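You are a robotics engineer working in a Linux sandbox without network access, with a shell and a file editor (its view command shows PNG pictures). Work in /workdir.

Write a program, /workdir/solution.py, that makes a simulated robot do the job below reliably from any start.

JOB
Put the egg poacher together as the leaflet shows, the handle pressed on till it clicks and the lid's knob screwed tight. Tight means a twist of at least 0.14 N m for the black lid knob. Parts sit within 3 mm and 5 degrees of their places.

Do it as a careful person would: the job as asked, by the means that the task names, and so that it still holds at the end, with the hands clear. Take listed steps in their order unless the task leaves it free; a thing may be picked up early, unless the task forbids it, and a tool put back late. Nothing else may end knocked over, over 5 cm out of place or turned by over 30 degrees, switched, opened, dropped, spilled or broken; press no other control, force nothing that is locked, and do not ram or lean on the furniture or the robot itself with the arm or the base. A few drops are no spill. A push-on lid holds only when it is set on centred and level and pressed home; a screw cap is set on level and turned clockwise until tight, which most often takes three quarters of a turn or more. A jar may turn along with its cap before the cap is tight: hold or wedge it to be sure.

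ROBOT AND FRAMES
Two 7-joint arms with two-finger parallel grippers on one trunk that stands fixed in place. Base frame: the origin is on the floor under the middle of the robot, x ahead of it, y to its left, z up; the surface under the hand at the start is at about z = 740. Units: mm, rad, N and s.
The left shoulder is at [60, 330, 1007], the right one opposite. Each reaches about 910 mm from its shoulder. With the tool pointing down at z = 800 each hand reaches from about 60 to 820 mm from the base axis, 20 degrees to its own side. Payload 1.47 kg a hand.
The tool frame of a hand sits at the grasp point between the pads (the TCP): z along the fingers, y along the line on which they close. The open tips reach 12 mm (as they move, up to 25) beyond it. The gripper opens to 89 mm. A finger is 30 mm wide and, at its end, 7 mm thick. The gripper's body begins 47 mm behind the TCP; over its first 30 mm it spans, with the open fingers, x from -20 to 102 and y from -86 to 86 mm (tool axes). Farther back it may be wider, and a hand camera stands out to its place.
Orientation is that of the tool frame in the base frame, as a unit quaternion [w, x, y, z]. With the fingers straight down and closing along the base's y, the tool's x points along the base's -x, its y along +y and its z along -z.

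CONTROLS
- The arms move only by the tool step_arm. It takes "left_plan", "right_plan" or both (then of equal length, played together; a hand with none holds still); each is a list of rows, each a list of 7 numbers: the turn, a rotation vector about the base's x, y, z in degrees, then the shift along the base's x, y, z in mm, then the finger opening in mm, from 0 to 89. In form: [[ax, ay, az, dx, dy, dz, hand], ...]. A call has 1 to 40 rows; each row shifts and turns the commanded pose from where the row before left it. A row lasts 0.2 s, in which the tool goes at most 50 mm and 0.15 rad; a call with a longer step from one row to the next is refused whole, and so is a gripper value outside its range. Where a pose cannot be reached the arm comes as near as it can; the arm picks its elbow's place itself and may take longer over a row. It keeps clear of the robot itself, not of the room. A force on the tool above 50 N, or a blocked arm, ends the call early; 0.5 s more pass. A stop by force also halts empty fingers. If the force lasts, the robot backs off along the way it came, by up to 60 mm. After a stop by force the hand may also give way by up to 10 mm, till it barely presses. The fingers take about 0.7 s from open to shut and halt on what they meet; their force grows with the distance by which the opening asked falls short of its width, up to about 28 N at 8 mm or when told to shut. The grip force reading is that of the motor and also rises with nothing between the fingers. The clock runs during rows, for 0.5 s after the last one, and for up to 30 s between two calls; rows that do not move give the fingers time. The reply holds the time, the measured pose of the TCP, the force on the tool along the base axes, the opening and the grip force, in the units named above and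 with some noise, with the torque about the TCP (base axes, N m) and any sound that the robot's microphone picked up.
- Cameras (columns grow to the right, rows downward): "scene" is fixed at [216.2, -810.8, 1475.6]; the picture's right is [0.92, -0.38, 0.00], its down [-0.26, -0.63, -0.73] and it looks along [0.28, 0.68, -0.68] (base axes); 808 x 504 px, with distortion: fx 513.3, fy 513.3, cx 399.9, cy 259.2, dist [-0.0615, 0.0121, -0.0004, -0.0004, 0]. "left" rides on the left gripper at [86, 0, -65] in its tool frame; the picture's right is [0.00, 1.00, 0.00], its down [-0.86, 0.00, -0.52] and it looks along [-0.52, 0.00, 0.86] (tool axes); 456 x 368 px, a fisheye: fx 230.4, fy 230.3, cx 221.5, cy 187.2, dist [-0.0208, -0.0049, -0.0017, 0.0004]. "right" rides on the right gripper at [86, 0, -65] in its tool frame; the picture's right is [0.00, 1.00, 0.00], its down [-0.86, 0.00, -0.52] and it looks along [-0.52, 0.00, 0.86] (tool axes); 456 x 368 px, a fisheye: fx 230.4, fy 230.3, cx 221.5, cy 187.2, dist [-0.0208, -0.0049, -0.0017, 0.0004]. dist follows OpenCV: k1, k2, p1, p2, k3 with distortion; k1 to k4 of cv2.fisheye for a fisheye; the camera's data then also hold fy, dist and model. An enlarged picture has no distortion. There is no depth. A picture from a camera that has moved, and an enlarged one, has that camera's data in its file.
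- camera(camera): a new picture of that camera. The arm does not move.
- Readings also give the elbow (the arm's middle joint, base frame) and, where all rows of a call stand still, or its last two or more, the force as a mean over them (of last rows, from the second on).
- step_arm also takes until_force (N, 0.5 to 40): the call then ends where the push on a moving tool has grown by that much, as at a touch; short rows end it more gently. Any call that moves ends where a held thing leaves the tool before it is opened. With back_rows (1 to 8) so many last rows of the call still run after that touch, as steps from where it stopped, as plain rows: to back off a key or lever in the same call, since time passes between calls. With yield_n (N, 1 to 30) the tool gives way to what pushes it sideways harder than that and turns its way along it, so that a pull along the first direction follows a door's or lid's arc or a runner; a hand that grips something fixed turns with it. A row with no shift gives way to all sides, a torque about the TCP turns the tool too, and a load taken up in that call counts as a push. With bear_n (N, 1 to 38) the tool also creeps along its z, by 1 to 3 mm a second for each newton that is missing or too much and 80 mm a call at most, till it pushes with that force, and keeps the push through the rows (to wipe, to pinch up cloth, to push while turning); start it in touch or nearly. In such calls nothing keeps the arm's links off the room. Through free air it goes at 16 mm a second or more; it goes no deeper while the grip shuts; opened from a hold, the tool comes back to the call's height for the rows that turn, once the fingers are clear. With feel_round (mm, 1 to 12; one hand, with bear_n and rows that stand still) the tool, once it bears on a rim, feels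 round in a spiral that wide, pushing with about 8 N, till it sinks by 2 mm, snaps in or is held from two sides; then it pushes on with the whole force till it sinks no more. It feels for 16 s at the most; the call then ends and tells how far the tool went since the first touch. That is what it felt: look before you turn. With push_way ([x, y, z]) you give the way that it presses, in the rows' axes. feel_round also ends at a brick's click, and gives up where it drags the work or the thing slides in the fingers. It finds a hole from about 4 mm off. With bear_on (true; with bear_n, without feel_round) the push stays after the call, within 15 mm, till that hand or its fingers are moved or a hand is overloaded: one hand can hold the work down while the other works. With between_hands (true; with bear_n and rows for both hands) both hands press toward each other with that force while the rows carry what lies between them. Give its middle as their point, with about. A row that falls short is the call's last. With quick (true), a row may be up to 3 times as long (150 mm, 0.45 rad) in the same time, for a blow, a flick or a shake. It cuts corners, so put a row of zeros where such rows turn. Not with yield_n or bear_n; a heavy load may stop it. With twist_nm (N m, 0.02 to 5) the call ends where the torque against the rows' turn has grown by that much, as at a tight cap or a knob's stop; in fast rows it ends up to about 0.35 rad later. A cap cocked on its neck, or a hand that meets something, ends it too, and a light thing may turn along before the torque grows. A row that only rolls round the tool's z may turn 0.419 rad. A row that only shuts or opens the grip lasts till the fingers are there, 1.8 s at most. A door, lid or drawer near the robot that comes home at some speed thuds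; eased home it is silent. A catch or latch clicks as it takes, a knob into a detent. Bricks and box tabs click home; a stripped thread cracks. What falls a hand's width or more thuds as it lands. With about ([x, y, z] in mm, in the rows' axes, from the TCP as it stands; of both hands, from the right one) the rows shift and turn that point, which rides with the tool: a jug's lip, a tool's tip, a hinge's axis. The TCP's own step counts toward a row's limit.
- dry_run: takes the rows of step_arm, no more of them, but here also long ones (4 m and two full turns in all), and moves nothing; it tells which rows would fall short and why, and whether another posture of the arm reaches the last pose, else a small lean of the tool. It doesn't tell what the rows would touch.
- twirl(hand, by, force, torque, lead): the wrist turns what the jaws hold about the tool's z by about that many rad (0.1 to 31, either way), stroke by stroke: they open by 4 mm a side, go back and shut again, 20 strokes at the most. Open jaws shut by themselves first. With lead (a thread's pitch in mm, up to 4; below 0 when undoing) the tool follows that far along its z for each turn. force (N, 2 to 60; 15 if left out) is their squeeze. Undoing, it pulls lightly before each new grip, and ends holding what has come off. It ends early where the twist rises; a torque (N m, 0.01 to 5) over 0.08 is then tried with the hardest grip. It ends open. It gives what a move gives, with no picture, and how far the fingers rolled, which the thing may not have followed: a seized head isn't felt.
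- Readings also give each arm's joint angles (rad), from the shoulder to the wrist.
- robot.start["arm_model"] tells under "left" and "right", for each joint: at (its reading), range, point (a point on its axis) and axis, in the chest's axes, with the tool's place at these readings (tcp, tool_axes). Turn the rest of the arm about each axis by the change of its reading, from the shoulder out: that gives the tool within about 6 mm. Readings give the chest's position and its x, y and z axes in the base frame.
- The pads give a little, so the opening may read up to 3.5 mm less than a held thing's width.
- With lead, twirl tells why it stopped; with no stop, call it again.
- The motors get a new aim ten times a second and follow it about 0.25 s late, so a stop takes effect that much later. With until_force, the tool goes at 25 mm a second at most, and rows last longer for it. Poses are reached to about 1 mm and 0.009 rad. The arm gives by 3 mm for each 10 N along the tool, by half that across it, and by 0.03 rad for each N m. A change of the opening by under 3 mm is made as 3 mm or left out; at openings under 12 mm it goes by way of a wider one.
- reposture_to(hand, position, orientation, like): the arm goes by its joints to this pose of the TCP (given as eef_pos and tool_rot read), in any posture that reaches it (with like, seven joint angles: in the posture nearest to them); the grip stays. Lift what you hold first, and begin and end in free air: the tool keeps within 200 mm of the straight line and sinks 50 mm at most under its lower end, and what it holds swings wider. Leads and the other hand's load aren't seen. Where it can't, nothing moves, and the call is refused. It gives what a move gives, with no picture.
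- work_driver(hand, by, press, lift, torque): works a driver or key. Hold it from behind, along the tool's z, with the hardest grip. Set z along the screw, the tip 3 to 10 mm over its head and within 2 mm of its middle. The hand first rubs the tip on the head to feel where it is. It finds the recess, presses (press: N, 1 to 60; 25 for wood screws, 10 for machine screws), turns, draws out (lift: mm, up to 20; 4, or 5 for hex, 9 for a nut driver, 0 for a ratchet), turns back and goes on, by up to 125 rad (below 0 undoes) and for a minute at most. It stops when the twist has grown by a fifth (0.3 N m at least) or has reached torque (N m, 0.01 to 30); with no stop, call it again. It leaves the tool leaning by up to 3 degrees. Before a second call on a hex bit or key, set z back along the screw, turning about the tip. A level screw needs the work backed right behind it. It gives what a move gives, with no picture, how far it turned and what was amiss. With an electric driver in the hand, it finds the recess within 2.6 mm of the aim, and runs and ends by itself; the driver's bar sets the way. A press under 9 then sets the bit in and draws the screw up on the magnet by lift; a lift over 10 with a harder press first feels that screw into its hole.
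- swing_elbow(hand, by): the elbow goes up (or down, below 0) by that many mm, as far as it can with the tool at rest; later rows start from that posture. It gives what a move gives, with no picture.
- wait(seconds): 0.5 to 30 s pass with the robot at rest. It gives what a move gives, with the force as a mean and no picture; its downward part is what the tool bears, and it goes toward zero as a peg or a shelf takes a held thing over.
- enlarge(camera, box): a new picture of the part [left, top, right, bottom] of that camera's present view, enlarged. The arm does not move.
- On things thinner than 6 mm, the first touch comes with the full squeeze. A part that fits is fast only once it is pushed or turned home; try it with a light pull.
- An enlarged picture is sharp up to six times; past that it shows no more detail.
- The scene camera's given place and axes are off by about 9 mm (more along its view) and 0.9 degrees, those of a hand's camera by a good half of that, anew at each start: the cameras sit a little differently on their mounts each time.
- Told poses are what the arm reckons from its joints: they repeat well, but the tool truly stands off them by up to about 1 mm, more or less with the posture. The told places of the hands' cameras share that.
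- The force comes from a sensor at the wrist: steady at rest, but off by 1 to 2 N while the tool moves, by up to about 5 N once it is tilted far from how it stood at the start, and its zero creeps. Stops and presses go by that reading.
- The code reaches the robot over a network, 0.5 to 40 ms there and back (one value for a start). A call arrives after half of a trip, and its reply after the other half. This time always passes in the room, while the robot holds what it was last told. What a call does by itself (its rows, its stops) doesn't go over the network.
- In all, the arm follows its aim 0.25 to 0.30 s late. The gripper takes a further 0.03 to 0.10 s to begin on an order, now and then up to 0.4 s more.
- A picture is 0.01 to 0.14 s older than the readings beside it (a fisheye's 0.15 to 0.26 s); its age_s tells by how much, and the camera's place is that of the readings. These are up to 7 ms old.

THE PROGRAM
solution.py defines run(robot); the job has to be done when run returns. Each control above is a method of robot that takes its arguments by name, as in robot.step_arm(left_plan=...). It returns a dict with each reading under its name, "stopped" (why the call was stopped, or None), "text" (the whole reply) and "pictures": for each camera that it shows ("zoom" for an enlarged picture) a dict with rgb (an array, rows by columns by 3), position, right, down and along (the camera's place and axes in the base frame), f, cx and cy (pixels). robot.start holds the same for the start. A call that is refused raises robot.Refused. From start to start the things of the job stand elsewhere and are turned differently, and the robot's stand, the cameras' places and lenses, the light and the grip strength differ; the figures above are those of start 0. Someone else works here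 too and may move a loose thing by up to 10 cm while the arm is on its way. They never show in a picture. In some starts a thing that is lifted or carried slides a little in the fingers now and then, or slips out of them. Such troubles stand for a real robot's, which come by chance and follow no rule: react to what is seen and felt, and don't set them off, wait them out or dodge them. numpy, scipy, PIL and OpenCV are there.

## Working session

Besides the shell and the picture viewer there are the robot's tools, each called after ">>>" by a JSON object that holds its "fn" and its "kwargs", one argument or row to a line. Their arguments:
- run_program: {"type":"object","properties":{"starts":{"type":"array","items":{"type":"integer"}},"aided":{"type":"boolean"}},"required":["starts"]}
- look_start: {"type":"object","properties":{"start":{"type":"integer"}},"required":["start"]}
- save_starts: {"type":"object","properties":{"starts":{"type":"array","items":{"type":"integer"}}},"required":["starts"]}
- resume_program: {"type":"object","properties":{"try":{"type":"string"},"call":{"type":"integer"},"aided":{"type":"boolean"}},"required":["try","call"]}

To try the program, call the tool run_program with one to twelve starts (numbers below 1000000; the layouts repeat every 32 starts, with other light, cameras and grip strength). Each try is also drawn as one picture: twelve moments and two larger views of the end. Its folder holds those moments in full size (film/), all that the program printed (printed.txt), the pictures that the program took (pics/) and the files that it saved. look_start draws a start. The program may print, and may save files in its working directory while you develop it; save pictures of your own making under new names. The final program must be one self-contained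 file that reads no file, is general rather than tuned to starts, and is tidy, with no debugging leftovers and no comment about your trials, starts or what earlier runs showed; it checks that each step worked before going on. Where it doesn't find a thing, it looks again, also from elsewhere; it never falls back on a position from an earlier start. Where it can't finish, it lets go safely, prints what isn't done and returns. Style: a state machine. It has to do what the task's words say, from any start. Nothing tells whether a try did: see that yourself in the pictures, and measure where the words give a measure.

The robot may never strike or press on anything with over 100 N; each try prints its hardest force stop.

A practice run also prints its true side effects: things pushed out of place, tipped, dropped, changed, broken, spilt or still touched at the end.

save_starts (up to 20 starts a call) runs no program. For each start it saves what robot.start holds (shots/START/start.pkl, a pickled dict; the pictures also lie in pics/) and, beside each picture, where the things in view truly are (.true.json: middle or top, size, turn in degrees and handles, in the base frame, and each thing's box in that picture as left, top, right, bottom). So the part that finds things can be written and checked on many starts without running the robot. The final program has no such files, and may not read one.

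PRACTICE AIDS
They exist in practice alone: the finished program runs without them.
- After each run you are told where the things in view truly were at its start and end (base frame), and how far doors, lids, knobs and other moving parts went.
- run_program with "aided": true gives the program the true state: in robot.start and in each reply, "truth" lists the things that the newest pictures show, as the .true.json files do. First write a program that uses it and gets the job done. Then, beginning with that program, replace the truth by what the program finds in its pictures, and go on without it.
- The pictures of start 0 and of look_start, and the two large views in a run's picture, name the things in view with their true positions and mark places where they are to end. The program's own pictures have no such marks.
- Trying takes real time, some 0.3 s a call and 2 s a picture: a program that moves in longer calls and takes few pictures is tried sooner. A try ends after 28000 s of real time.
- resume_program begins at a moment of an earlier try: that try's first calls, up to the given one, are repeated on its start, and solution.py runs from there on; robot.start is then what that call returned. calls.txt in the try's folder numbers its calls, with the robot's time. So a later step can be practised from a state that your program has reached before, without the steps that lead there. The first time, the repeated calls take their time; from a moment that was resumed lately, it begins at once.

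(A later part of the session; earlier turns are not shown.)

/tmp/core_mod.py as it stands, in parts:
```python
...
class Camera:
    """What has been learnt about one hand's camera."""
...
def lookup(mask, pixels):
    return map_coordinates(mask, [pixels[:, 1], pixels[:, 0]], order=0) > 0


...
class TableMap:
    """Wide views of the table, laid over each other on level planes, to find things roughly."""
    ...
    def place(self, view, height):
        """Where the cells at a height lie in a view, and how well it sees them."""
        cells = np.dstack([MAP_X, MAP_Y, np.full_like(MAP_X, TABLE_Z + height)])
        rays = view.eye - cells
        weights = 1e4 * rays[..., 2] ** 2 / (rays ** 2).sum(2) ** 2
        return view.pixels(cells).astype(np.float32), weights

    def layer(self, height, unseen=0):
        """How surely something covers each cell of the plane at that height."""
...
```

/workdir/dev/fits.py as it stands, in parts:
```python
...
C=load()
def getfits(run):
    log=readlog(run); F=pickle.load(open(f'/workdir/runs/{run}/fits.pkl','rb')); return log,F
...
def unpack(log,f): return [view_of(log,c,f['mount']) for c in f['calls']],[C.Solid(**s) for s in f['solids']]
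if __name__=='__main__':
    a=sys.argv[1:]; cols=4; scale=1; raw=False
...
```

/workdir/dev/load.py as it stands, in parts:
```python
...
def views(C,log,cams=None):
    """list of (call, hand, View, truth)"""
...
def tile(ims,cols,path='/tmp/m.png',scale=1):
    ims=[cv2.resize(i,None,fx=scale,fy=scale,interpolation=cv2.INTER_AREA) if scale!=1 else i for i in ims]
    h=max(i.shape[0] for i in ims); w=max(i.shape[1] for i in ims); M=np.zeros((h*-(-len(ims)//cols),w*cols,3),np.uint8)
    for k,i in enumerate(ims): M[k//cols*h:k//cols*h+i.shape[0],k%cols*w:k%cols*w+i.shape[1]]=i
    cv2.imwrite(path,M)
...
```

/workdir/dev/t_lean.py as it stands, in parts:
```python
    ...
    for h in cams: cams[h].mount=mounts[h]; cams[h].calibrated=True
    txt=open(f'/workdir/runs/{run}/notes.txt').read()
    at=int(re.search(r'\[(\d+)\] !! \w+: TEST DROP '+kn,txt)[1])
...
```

>>> {"fn": "run_program", "kwargs": {
  "starts": [0,2,5,9,12,14],
  "aided": true
}}

```text
start 0: the program ran to its end; ended at 828 s after 494 calls; force stops 0; side effects: none; picture: runs/032_start0/film.png
truly, at the start (base frame, mm): steel poaching pan middle [614.0, -53.0, 772.0], turned -51.0 degrees; cup rack middle [564.0, -221.0, 756.0], turned -50.0 degrees; black poaching cup middle [714.0, 110.0, 761.0], turned -56.0 degrees; black poaching cup middle [718.0, 261.0, 761.0], turned 68.0 degrees; black poaching cup middle [643.0, 393.0, 761.0], turned 9.0 degrees; black poaching cup middle [462.0, 410.0, 761.0], turned -142.0 degrees; glass poacher lid middle [510.0, 212.0, 766.0], turned -93.0 degrees; black lid knob middle [640.0, -413.0, 754.0], turned 78.0 degrees; clip-on pan handle middle [517.0, -510.0, 749.0], turned 148.0 degrees
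truly, at the end (base frame, mm): steel poaching pan middle [615.0, -52.0, 772.0], turned -50.0 degrees; cup rack middle [600.0, -34.0, 797.0], turned 130.0 degrees; black poaching cup middle [598.0, -84.0, 793.0], turned -80.0 degrees; black poaching cup middle [593.0, -89.0, 805.0], turned -84.0 degrees; black poaching cup middle [606.0, 20.0, 781.0], turned 86.0 degrees; black poaching cup middle [547.0, -31.0, 781.0], turned 175.0 degrees; glass poacher lid middle [510.0, 212.0, 766.0], turned -93.0 degrees; black lid knob middle [640.0, -413.0, 754.0], turned 78.0 degrees; clip-on pan handle middle [729.0, -186.0, 799.0], turned -50.0 degrees
[121] SEAT_RACK: TEST rack 0
[291] SEAT_CUP: TEST cup 3
[340] SEAT_CUP: TEST cup 2
[395] SEAT_CUP: TEST cup 1
[428] SEAT_CUP: no cup is found
[460] SEAT_CUP: no cup is found
[491] SEAT_CUP: no cup is found
[494] Not done: 2 of the cups are not in; the lid is not on; the knob is not on; the knob is not tight
[494] end; cpu 58

start 2: the program ran to its end; ended at 858 s after 497 calls; force stops 0; side effects: none; picture: runs/032_start2/film.png
truly, at the start (base frame, mm): steel poaching pan middle [596.0, -97.0, 772.0], turned -48.0 degrees; cup rack middle [511.0, -346.0, 756.0], turned -81.0 degrees; black poaching cup middle [739.0, 131.0, 761.0], turned -132.0 degrees; black poaching cup middle [712.0, 277.0, 761.0], turned 46.0 degrees; black poaching cup middle [573.0, 448.0, 761.0], turned -60.0 degrees; black poaching cup middle [473.0, 329.0, 761.0], turned 79.0 degrees; glass poacher lid middle [565.0, 155.0, 766.0], turned -90.0 degrees; black lid knob middle [726.0, -357.0, 754.0], turned 40.0 degrees; clip-on pan handle middle [753.0, -486.0, 749.0], turned 53.0 degrees
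truly, at the end (base frame, mm): steel poaching pan middle [596.0, -97.0, 772.0], turned -47.0 degrees; cup rack middle [580.0, -80.0, 797.0], turned -47.0 degrees; black poaching cup middle [577.0, -134.0, 781.0], turned -93.0 degrees; black poaching cup middle [526.0, -78.0, 781.0], turned 177.0 degrees; black poaching cup middle [525.0, 115.0, 789.0], turned -144.0 degrees; black poaching cup middle [584.0, -27.0, 781.0], turned 88.0 degrees; glass poacher lid middle [565.0, 155.0, 766.0], turned -90.0 degrees; black lid knob middle [726.0, -357.0, 754.0], turned 40.0 degrees; clip-on pan handle middle [714.0, -226.0, 799.0], turned -47.0 degrees
[114] SEAT_RACK: stopped in row 6 (right hand): the held thing left the tool; the commanded pose is now the measured one
[157] SEAT_RACK: TEST rack 0
[307] SEAT_CUP: TEST cup 3
[349] SEAT_CUP: TEST cup 2
[433] SEAT_CUP: no cup is found
[464] SEAT_CUP: no cup is found
[495] SEAT_CUP: no cup is found
[497] Not done: 1 of the cups are not in; the lid is not on; the knob is not on; the knob is not tight
[497] end; cpu 57

start 5: the program ran to its end; ended at 480 s after 272 calls; force stops 0; side effects: none; picture: runs/032_start5/film.png
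truly, at the start (base frame, mm): steel poaching pan middle [605.0, -49.0, 772.0], turned -50.0 degrees; cup rack middle [578.0, -283.0, 756.0], turned -90.0 degrees; black poaching cup middle [733.0, 182.0, 761.0], turned 159.0 degrees; black poaching cup middle [735.0, 308.0, 761.0], turned 96.0 degrees; black poaching cup middle [762.0, 453.0, 761.0], turned 56.0 degrees; black poaching cup middle [324.0, 277.0, 761.0], turned -22.0 degrees; glass poacher lid middle [559.0, 224.0, 766.0], turned -86.0 degrees; black lid knob middle [733.0, -322.0, 754.0], turned -176.0 degrees; clip-on pan handle middle [491.0, -538.0, 749.0], turned -53.0 degrees
truly, at the end (base frame, mm): steel poaching pan middle [606.0, -49.0, 772.0], turned -49.0 degrees; cup rack middle [587.0, -83.0, 822.0], turned -56.0 degrees; black poaching cup middle [733.0, 182.0, 761.0], turned 159.0 degrees; black poaching cup middle [735.0, 308.0, 761.0], turned 96.0 degrees; black poaching cup middle [762.0, 453.0, 761.0], turned 56.0 degrees; black poaching cup middle [324.0, 277.0, 761.0], turned -22.0 degrees; glass poacher lid middle [559.0, 224.0, 766.0], turned -86.0 degrees; black lid knob middle [733.0, -322.0, 754.0], turned -176.0 degrees; clip-on pan handle middle [721.0, -181.0, 799.0], turned -49.0 degrees
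[72] HOOK_HANDLE: stopped in row 7 (right hand): the held thing left the tool; the commanded pose is now the measured one
[161] SEAT_RACK: TEST rack 0
[199] STAND_UP: the rack is not where it was expected
[235] STAND_UP: the rack is not where it was expected
[270] STAND_UP: the rack is not where it was expected
[272] Not done: the rack is not in; 4 of the cups are not in; the lid is not on; the knob is not on; the knob is not tight
[272] end; cpu 60

start 9: the program ran to its end; ended at 675 s after 390 calls; force stops 0; side effects: none; picture: runs/032_start9/film.png
truly, at the start (base frame, mm): steel poaching pan middle [661.0, -107.0, 772.0], turned -51.0 degrees; cup rack middle [562.0, -305.0, 756.0], turned -87.0 degrees; black poaching cup middle [765.0, 84.0, 761.0], turned -55.0 degrees; black poaching cup middle [854.0, 218.0, 761.0], turned 95.0 degrees; black poaching cup middle [737.0, 413.0, 761.0], turned -49.0 degrees; black poaching cup middle [539.0, 389.0, 761.0], turned 41.0 degrees; glass poacher lid middle [598.0, 181.0, 766.0], turned -81.0 degrees; black lid knob middle [739.0, -441.0, 754.0], turned 81.0 degrees; clip-on pan handle middle [561.0, -514.0, 749.0], turned -13.0 degrees
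truly, at the end (base frame, mm): steel poaching pan middle [660.0, -107.0, 772.0], turned -51.0 degrees; cup rack middle [646.0, -88.0, 797.0], turned 40.0 degrees; black poaching cup middle [765.0, 84.0, 761.0], turned -55.0 degrees; black poaching cup middle [854.0, 218.0, 761.0], turned 95.0 degrees; black poaching cup middle [737.0, 413.0, 761.0], turned -49.0 degrees; black poaching cup middle [527.0, 276.0, 767.0], turned 94.0 degrees; glass poacher lid middle [598.0, 181.0, 766.0], turned -81.0 degrees; black lid knob middle [739.0, -441.0, 754.0], turned 81.0 degrees; clip-on pan handle middle [772.0, -242.0, 799.0], turned -50.0 degrees
[132] SEAT_RACK: TEST rack 0
[224] SEAT_RACK: the fingers did not get hold of the rack
[297] SEAT_CUP: TEST cup 3
[325] SEAT_CUP: the cup is not where it was expected
[330] STAND_UP: the cup is not where it was expected
[358] SEAT_CUP: the cup is not where it was expected
[362] STAND_UP: the cup is not where it was expected
[389] SEAT_CUP: the cup is not where it was expected
[390] Not done: 4 of the cups are not in; the lid is not on; the knob is not on; the knob is not tight
[390] end; cpu 55

start 12: the program ran to its end; ended at 598 s after 341 calls; force stops 0; side effects: none; picture: runs/032_start12/film.png
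truly, at the start (base frame, mm): steel poaching pan middle [600.0, 29.0, 772.0], turned 180.0 degrees; cup rack middle [453.0, -224.0, 756.0], turned 63.0 degrees; black poaching cup middle [801.0, 267.0, 761.0], turned 60.0 degrees; black poaching cup middle [877.0, 414.0, 761.0], turned 116.0 degrees; black poaching cup middle [720.0, 444.0, 761.0], turned 10.0 degrees; black poaching cup middle [551.0, 454.0, 761.0], turned 125.0 degrees; glass poacher lid middle [597.0, 258.0, 766.0], turned -93.0 degrees; black lid knob middle [750.0, -264.0, 754.0], turned -1.0 degrees; clip-on pan handle middle [676.0, -443.0, 749.0], turned 26.0 degrees
truly, at the end (base frame, mm): steel poaching pan middle [603.0, 29.0, 772.0], turned -180.0 degrees; cup rack middle [626.0, 28.0, 797.0], turned 90.0 degrees; black poaching cup middle [801.0, 267.0, 761.0], turned 60.0 degrees; black poaching cup middle [877.0, 414.0, 761.0], turned 116.0 degrees; black poaching cup middle [720.0, 444.0, 761.0], turned 10.0 degrees; black poaching cup middle [574.0, 375.0, 767.0], turned 109.0 degrees; glass poacher lid middle [597.0, 258.0, 766.0], turned -93.0 degrees; black lid knob middle [750.0, -264.0, 754.0], turned -1.0 degrees; clip-on pan handle middle [427.0, 29.0, 799.0], turned 180.0 degrees
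[70] HOOK_HANDLE: the fingers did not get hold of the handle
[180] SEAT_RACK: TEST rack 0
[251] SEAT_CUP: TEST cup 3
[278] SEAT_CUP: the cup is not where it was expected
[283] STAND_UP: the cup is not where it was expected
[309] SEAT_CUP: the cup is not where it was expected
[313] STAND_UP: the cup is not where it was expected
[340] SEAT_CUP: the cup is not where it was expected
[341] Not done: 4 of the cups are not in; the lid is not on; the knob is not on; the knob is not tight
[341] end; cpu 51

start 14: the program ran to its end; ended at 1128 s after 669 calls; force stops 0; side effects: none; picture: runs/032_start14/film.png
truly, at the start (base frame, mm): steel poaching pan middle [596.0, 53.0, 772.0], turned -48.0 degrees; cup rack middle [573.0, -141.0, 756.0], turned -43.0 degrees; black poaching cup middle [682.0, 145.0, 761.0], turned -12.0 degrees; black poaching cup middle [739.0, 434.0, 761.0], turned 28.0 degrees; black poaching cup middle [643.0, 556.0, 761.0], turned 55.0 degrees; black poaching cup middle [527.0, 563.0, 761.0], turned 153.0 degrees; glass poacher lid middle [535.0, 310.0, 766.0], turned -92.0 degrees; black lid knob middle [763.0, -164.0, 754.0], turned -73.0 degrees; clip-on pan handle middle [700.0, -409.0, 749.0], turned -70.0 degrees
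truly, at the end (base frame, mm): steel poaching pan middle [596.0, 53.0, 772.0], turned -47.0 degrees; cup rack middle [581.0, 71.0, 797.0], turned -47.0 degrees; black poaching cup middle [632.0, 71.0, 793.0], turned -32.0 degrees; black poaching cup middle [583.0, 124.0, 797.0], turned 21.0 degrees; black poaching cup middle [526.0, 72.0, 781.0], turned 175.0 degrees; black poaching cup middle [583.0, 124.0, 781.0], turned 87.0 degrees; glass poacher lid middle [535.0, 310.0, 766.0], turned -92.0 degrees; black lid knob middle [639.0, -126.0, 756.0], turned -60.0 degrees; clip-on pan handle middle [715.0, -75.0, 799.0], turned -47.0 degrees
[70] MAKE_ROOM: TEST knob 1
[109] HOOK_HANDLE: stopped in row 7 (right hand): the held thing left the tool; the commanded pose is now the measured one
[197] SEAT_RACK: TEST rack 0
[358] SEAT_CUP: TEST cup 3
[387] SEAT_CUP: the cup is not where it was expected
[471] SEAT_CUP: TEST cup 2
[522] SEAT_CUP: TEST cup 1
[568] SEAT_CUP: TEST cup 0
[600] SEAT_CUP: no cup is found
[634] SEAT_CUP: no cup is found
[667] SEAT_CUP: no cup is found
[669] Not done: 2 of the cups are not in; the lid is not on; the knob is not on; the knob is not tight
[669] end; cpu 78
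```

```bash
cd /workdir
for n in 0 2 5 9 12 14; do grep -h "tilted" runs/032_start$n/notes.txt | tail -1 | cut -c1-200; done; grep -E "leaning|inspect_doubtful" runs/032_start5/notes.txt | cut -c1-170 | head -4; cd dev; cat > t_dark.py <<'EOF'
import sys
from fits import *
def last_survey(run):
    log,F=getfits(run)
    cams={}
    for f in F:
        h=log[f['calls'][0]][1]['camera']; c=C.Camera(); c.mount=f['mount']; c.calibrated=True; cams[h]=c
    for h in('left','right'): cams.setdefault(h,C.Camera())
    end=max(int(l[1:l.index(']')]) for l in open(f'/workdir/runs/{run}/notes.txt') if '] map ' in l)
    V=[v for v in views(C,log,cams) if 0<v.call<=end][-8:]
    T={t['name']+str(np.round(np.array(t['centre'])/8)):t for v in V for t in v.truth or []}
    return V,list(T.values())
CASES=['032_start0','032_start2','032_start9','032_start12','032_start14','031_start0','031_start10','026_start0','026_start1','026_start9']
if __name__=='__main__':
  ims=[]
  for run in CASES:
    V,T=last_survey(run); M=C.TableMap(V)
    cov=[]
    for view in V:
        light=cv2.GaussianBlur(view.channels['light'],(0,0),.8); green=cv2.GaussianBlur(view.channels['green'],(0,0),.8)/(light+10)
        px=M.place(view,0)[0][::4,::4].reshape(-1,2); px=px[C.lookup(view.clear,px)].astype(int); g,l=green[px[:,1],px[:,0]],light[px[:,1],px[:,0]]
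        cov.append(np.clip((0.5-light/np.median(l[g>np.percentile(g,70)]))/.15,0,1))
    M.covered=cov
    L=[M.layer(h)**2*M.on_table for h in (70,45,15)]
    ims.append((np.dstack(L[::-1])[::-1,::-1]*255).astype(np.uint8)[120:380,130:560])
  tile(ims,4)
EOF
python3 t_dark.py
```

```text
[485] tilted [('black poaching cup', [598.0, -84.0, 793.0], 30), ('black poaching cup', [593.0, -89.0, 805.0], 22)]
[491] tilted [('black poaching cup', [525.0, 115.0, 789.0], 5)]
[262] tilted []
[386] tilted [('black poaching cup', [527.0, 276.0, 767.0], 19)]
[336] tilted [('black poaching cup', [574.0, 375.0, 767.0], 18)]
[658] tilted [('black poaching cup', [632.0, 71.0, 793.0], 26), ('black poaching cup', [583.0, 124.0, 797.0], 13), ('black lid knob', [639.0, -126.0, 756.0], 70)]
[194] leaning rack (array([580., -90., 847.]), 31, 'err [-13.3 -12.3  38.7] yaw 6.0 tilt 2/31')
[199]   fit#18 inspect_doubtful rack q 0.23 n 1346 moved [ 0.5 -0.1 -1.8] [ 0.  -0.5 -1.5] err [-10.8  -3.5  21.9] yaw 4.2 tilt 2/18
[231] leaning rack (array([580., -85., 835.]), 37, 'err [-14.4  -8.2  26.1] yaw 6.0 tilt 2/37')
[235]   fit#22 inspect_doubtful rack q 0.24 n 1362 moved [ 0.2 -0.2 -0.7] [-0.3 -0.1 -0.5] err [-11.4  -3.8  20.9] yaw 4.7 tilt 2/18
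```

View /tmp/m.png

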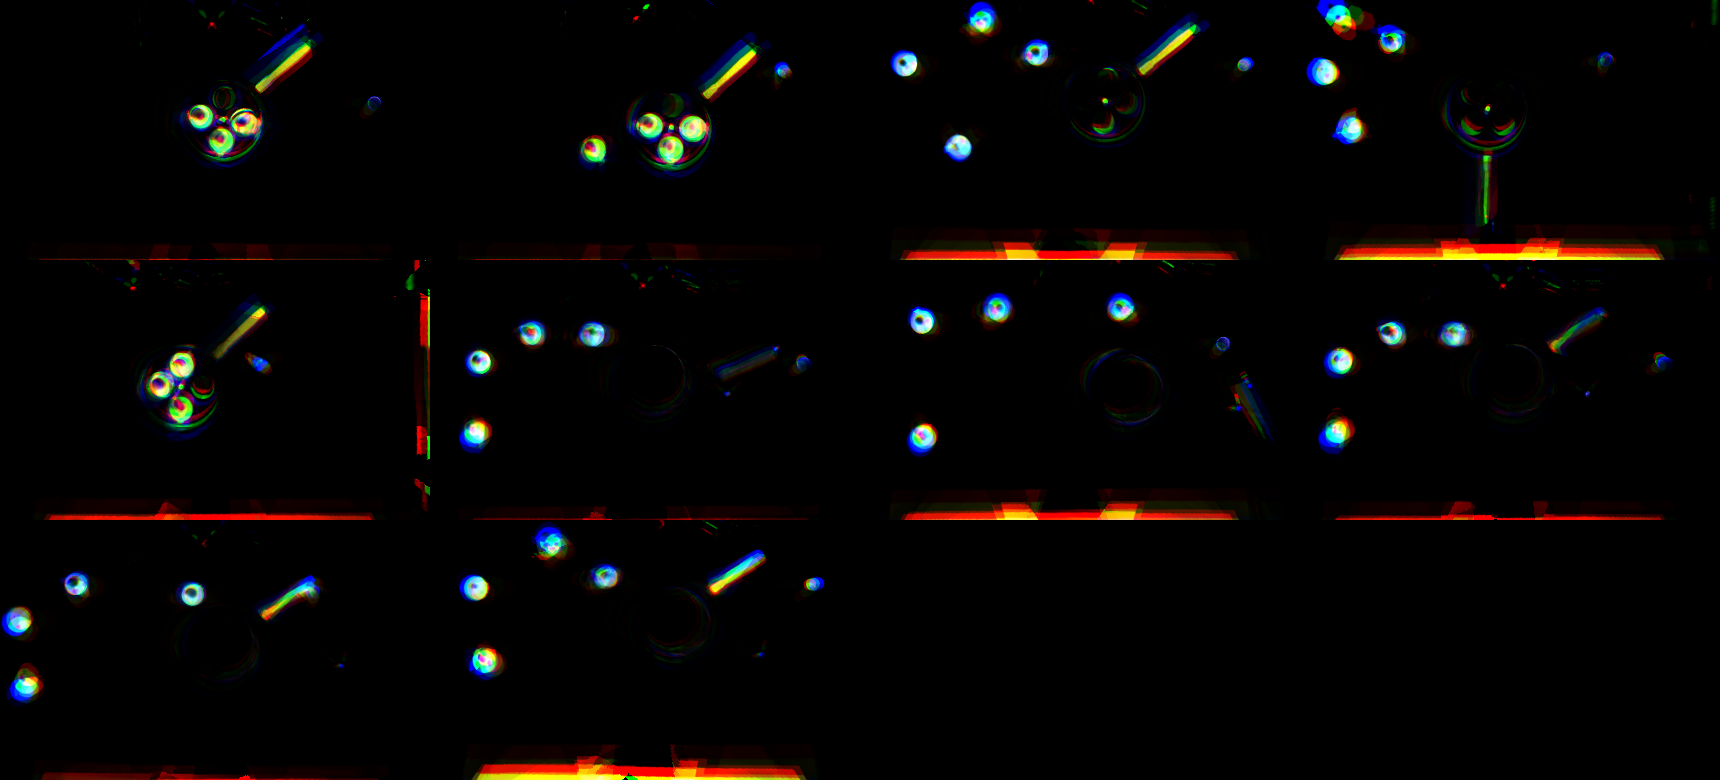

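```bash
cd /workdir && cp -r src dev/src_030 && cat dev/build.sh && wc -l src/*.py && ls runs 2>/dev/null | tail -5; ls
```

```text
#!/bin/bash
# build.sh [extra files...]: solution.py = src + dev recorder + extras;  build.sh final: src only
cd /workdir
if [ "$1" = final ]; then cat src/*.py > solution.py; else cat src/*.py dev/suffix.py "$@" > solution.py; fi
python3 -m py_compile solution.py && wc -l solution.py
  218 src/a_geometry.py
  468 src/b_vision.py
  232 src/c_hand.py
  134 src/d_scene.py
   58 src/e_motion.py
  223 src/f_eyes.py
  190 src/g_plan.py
  441 src/h_job.py
 1964 total
032_start12
032_start14
032_start2
032_start5
032_start9
__pycache__
dev
pics
runs
shots
solution.py
src
start0
```

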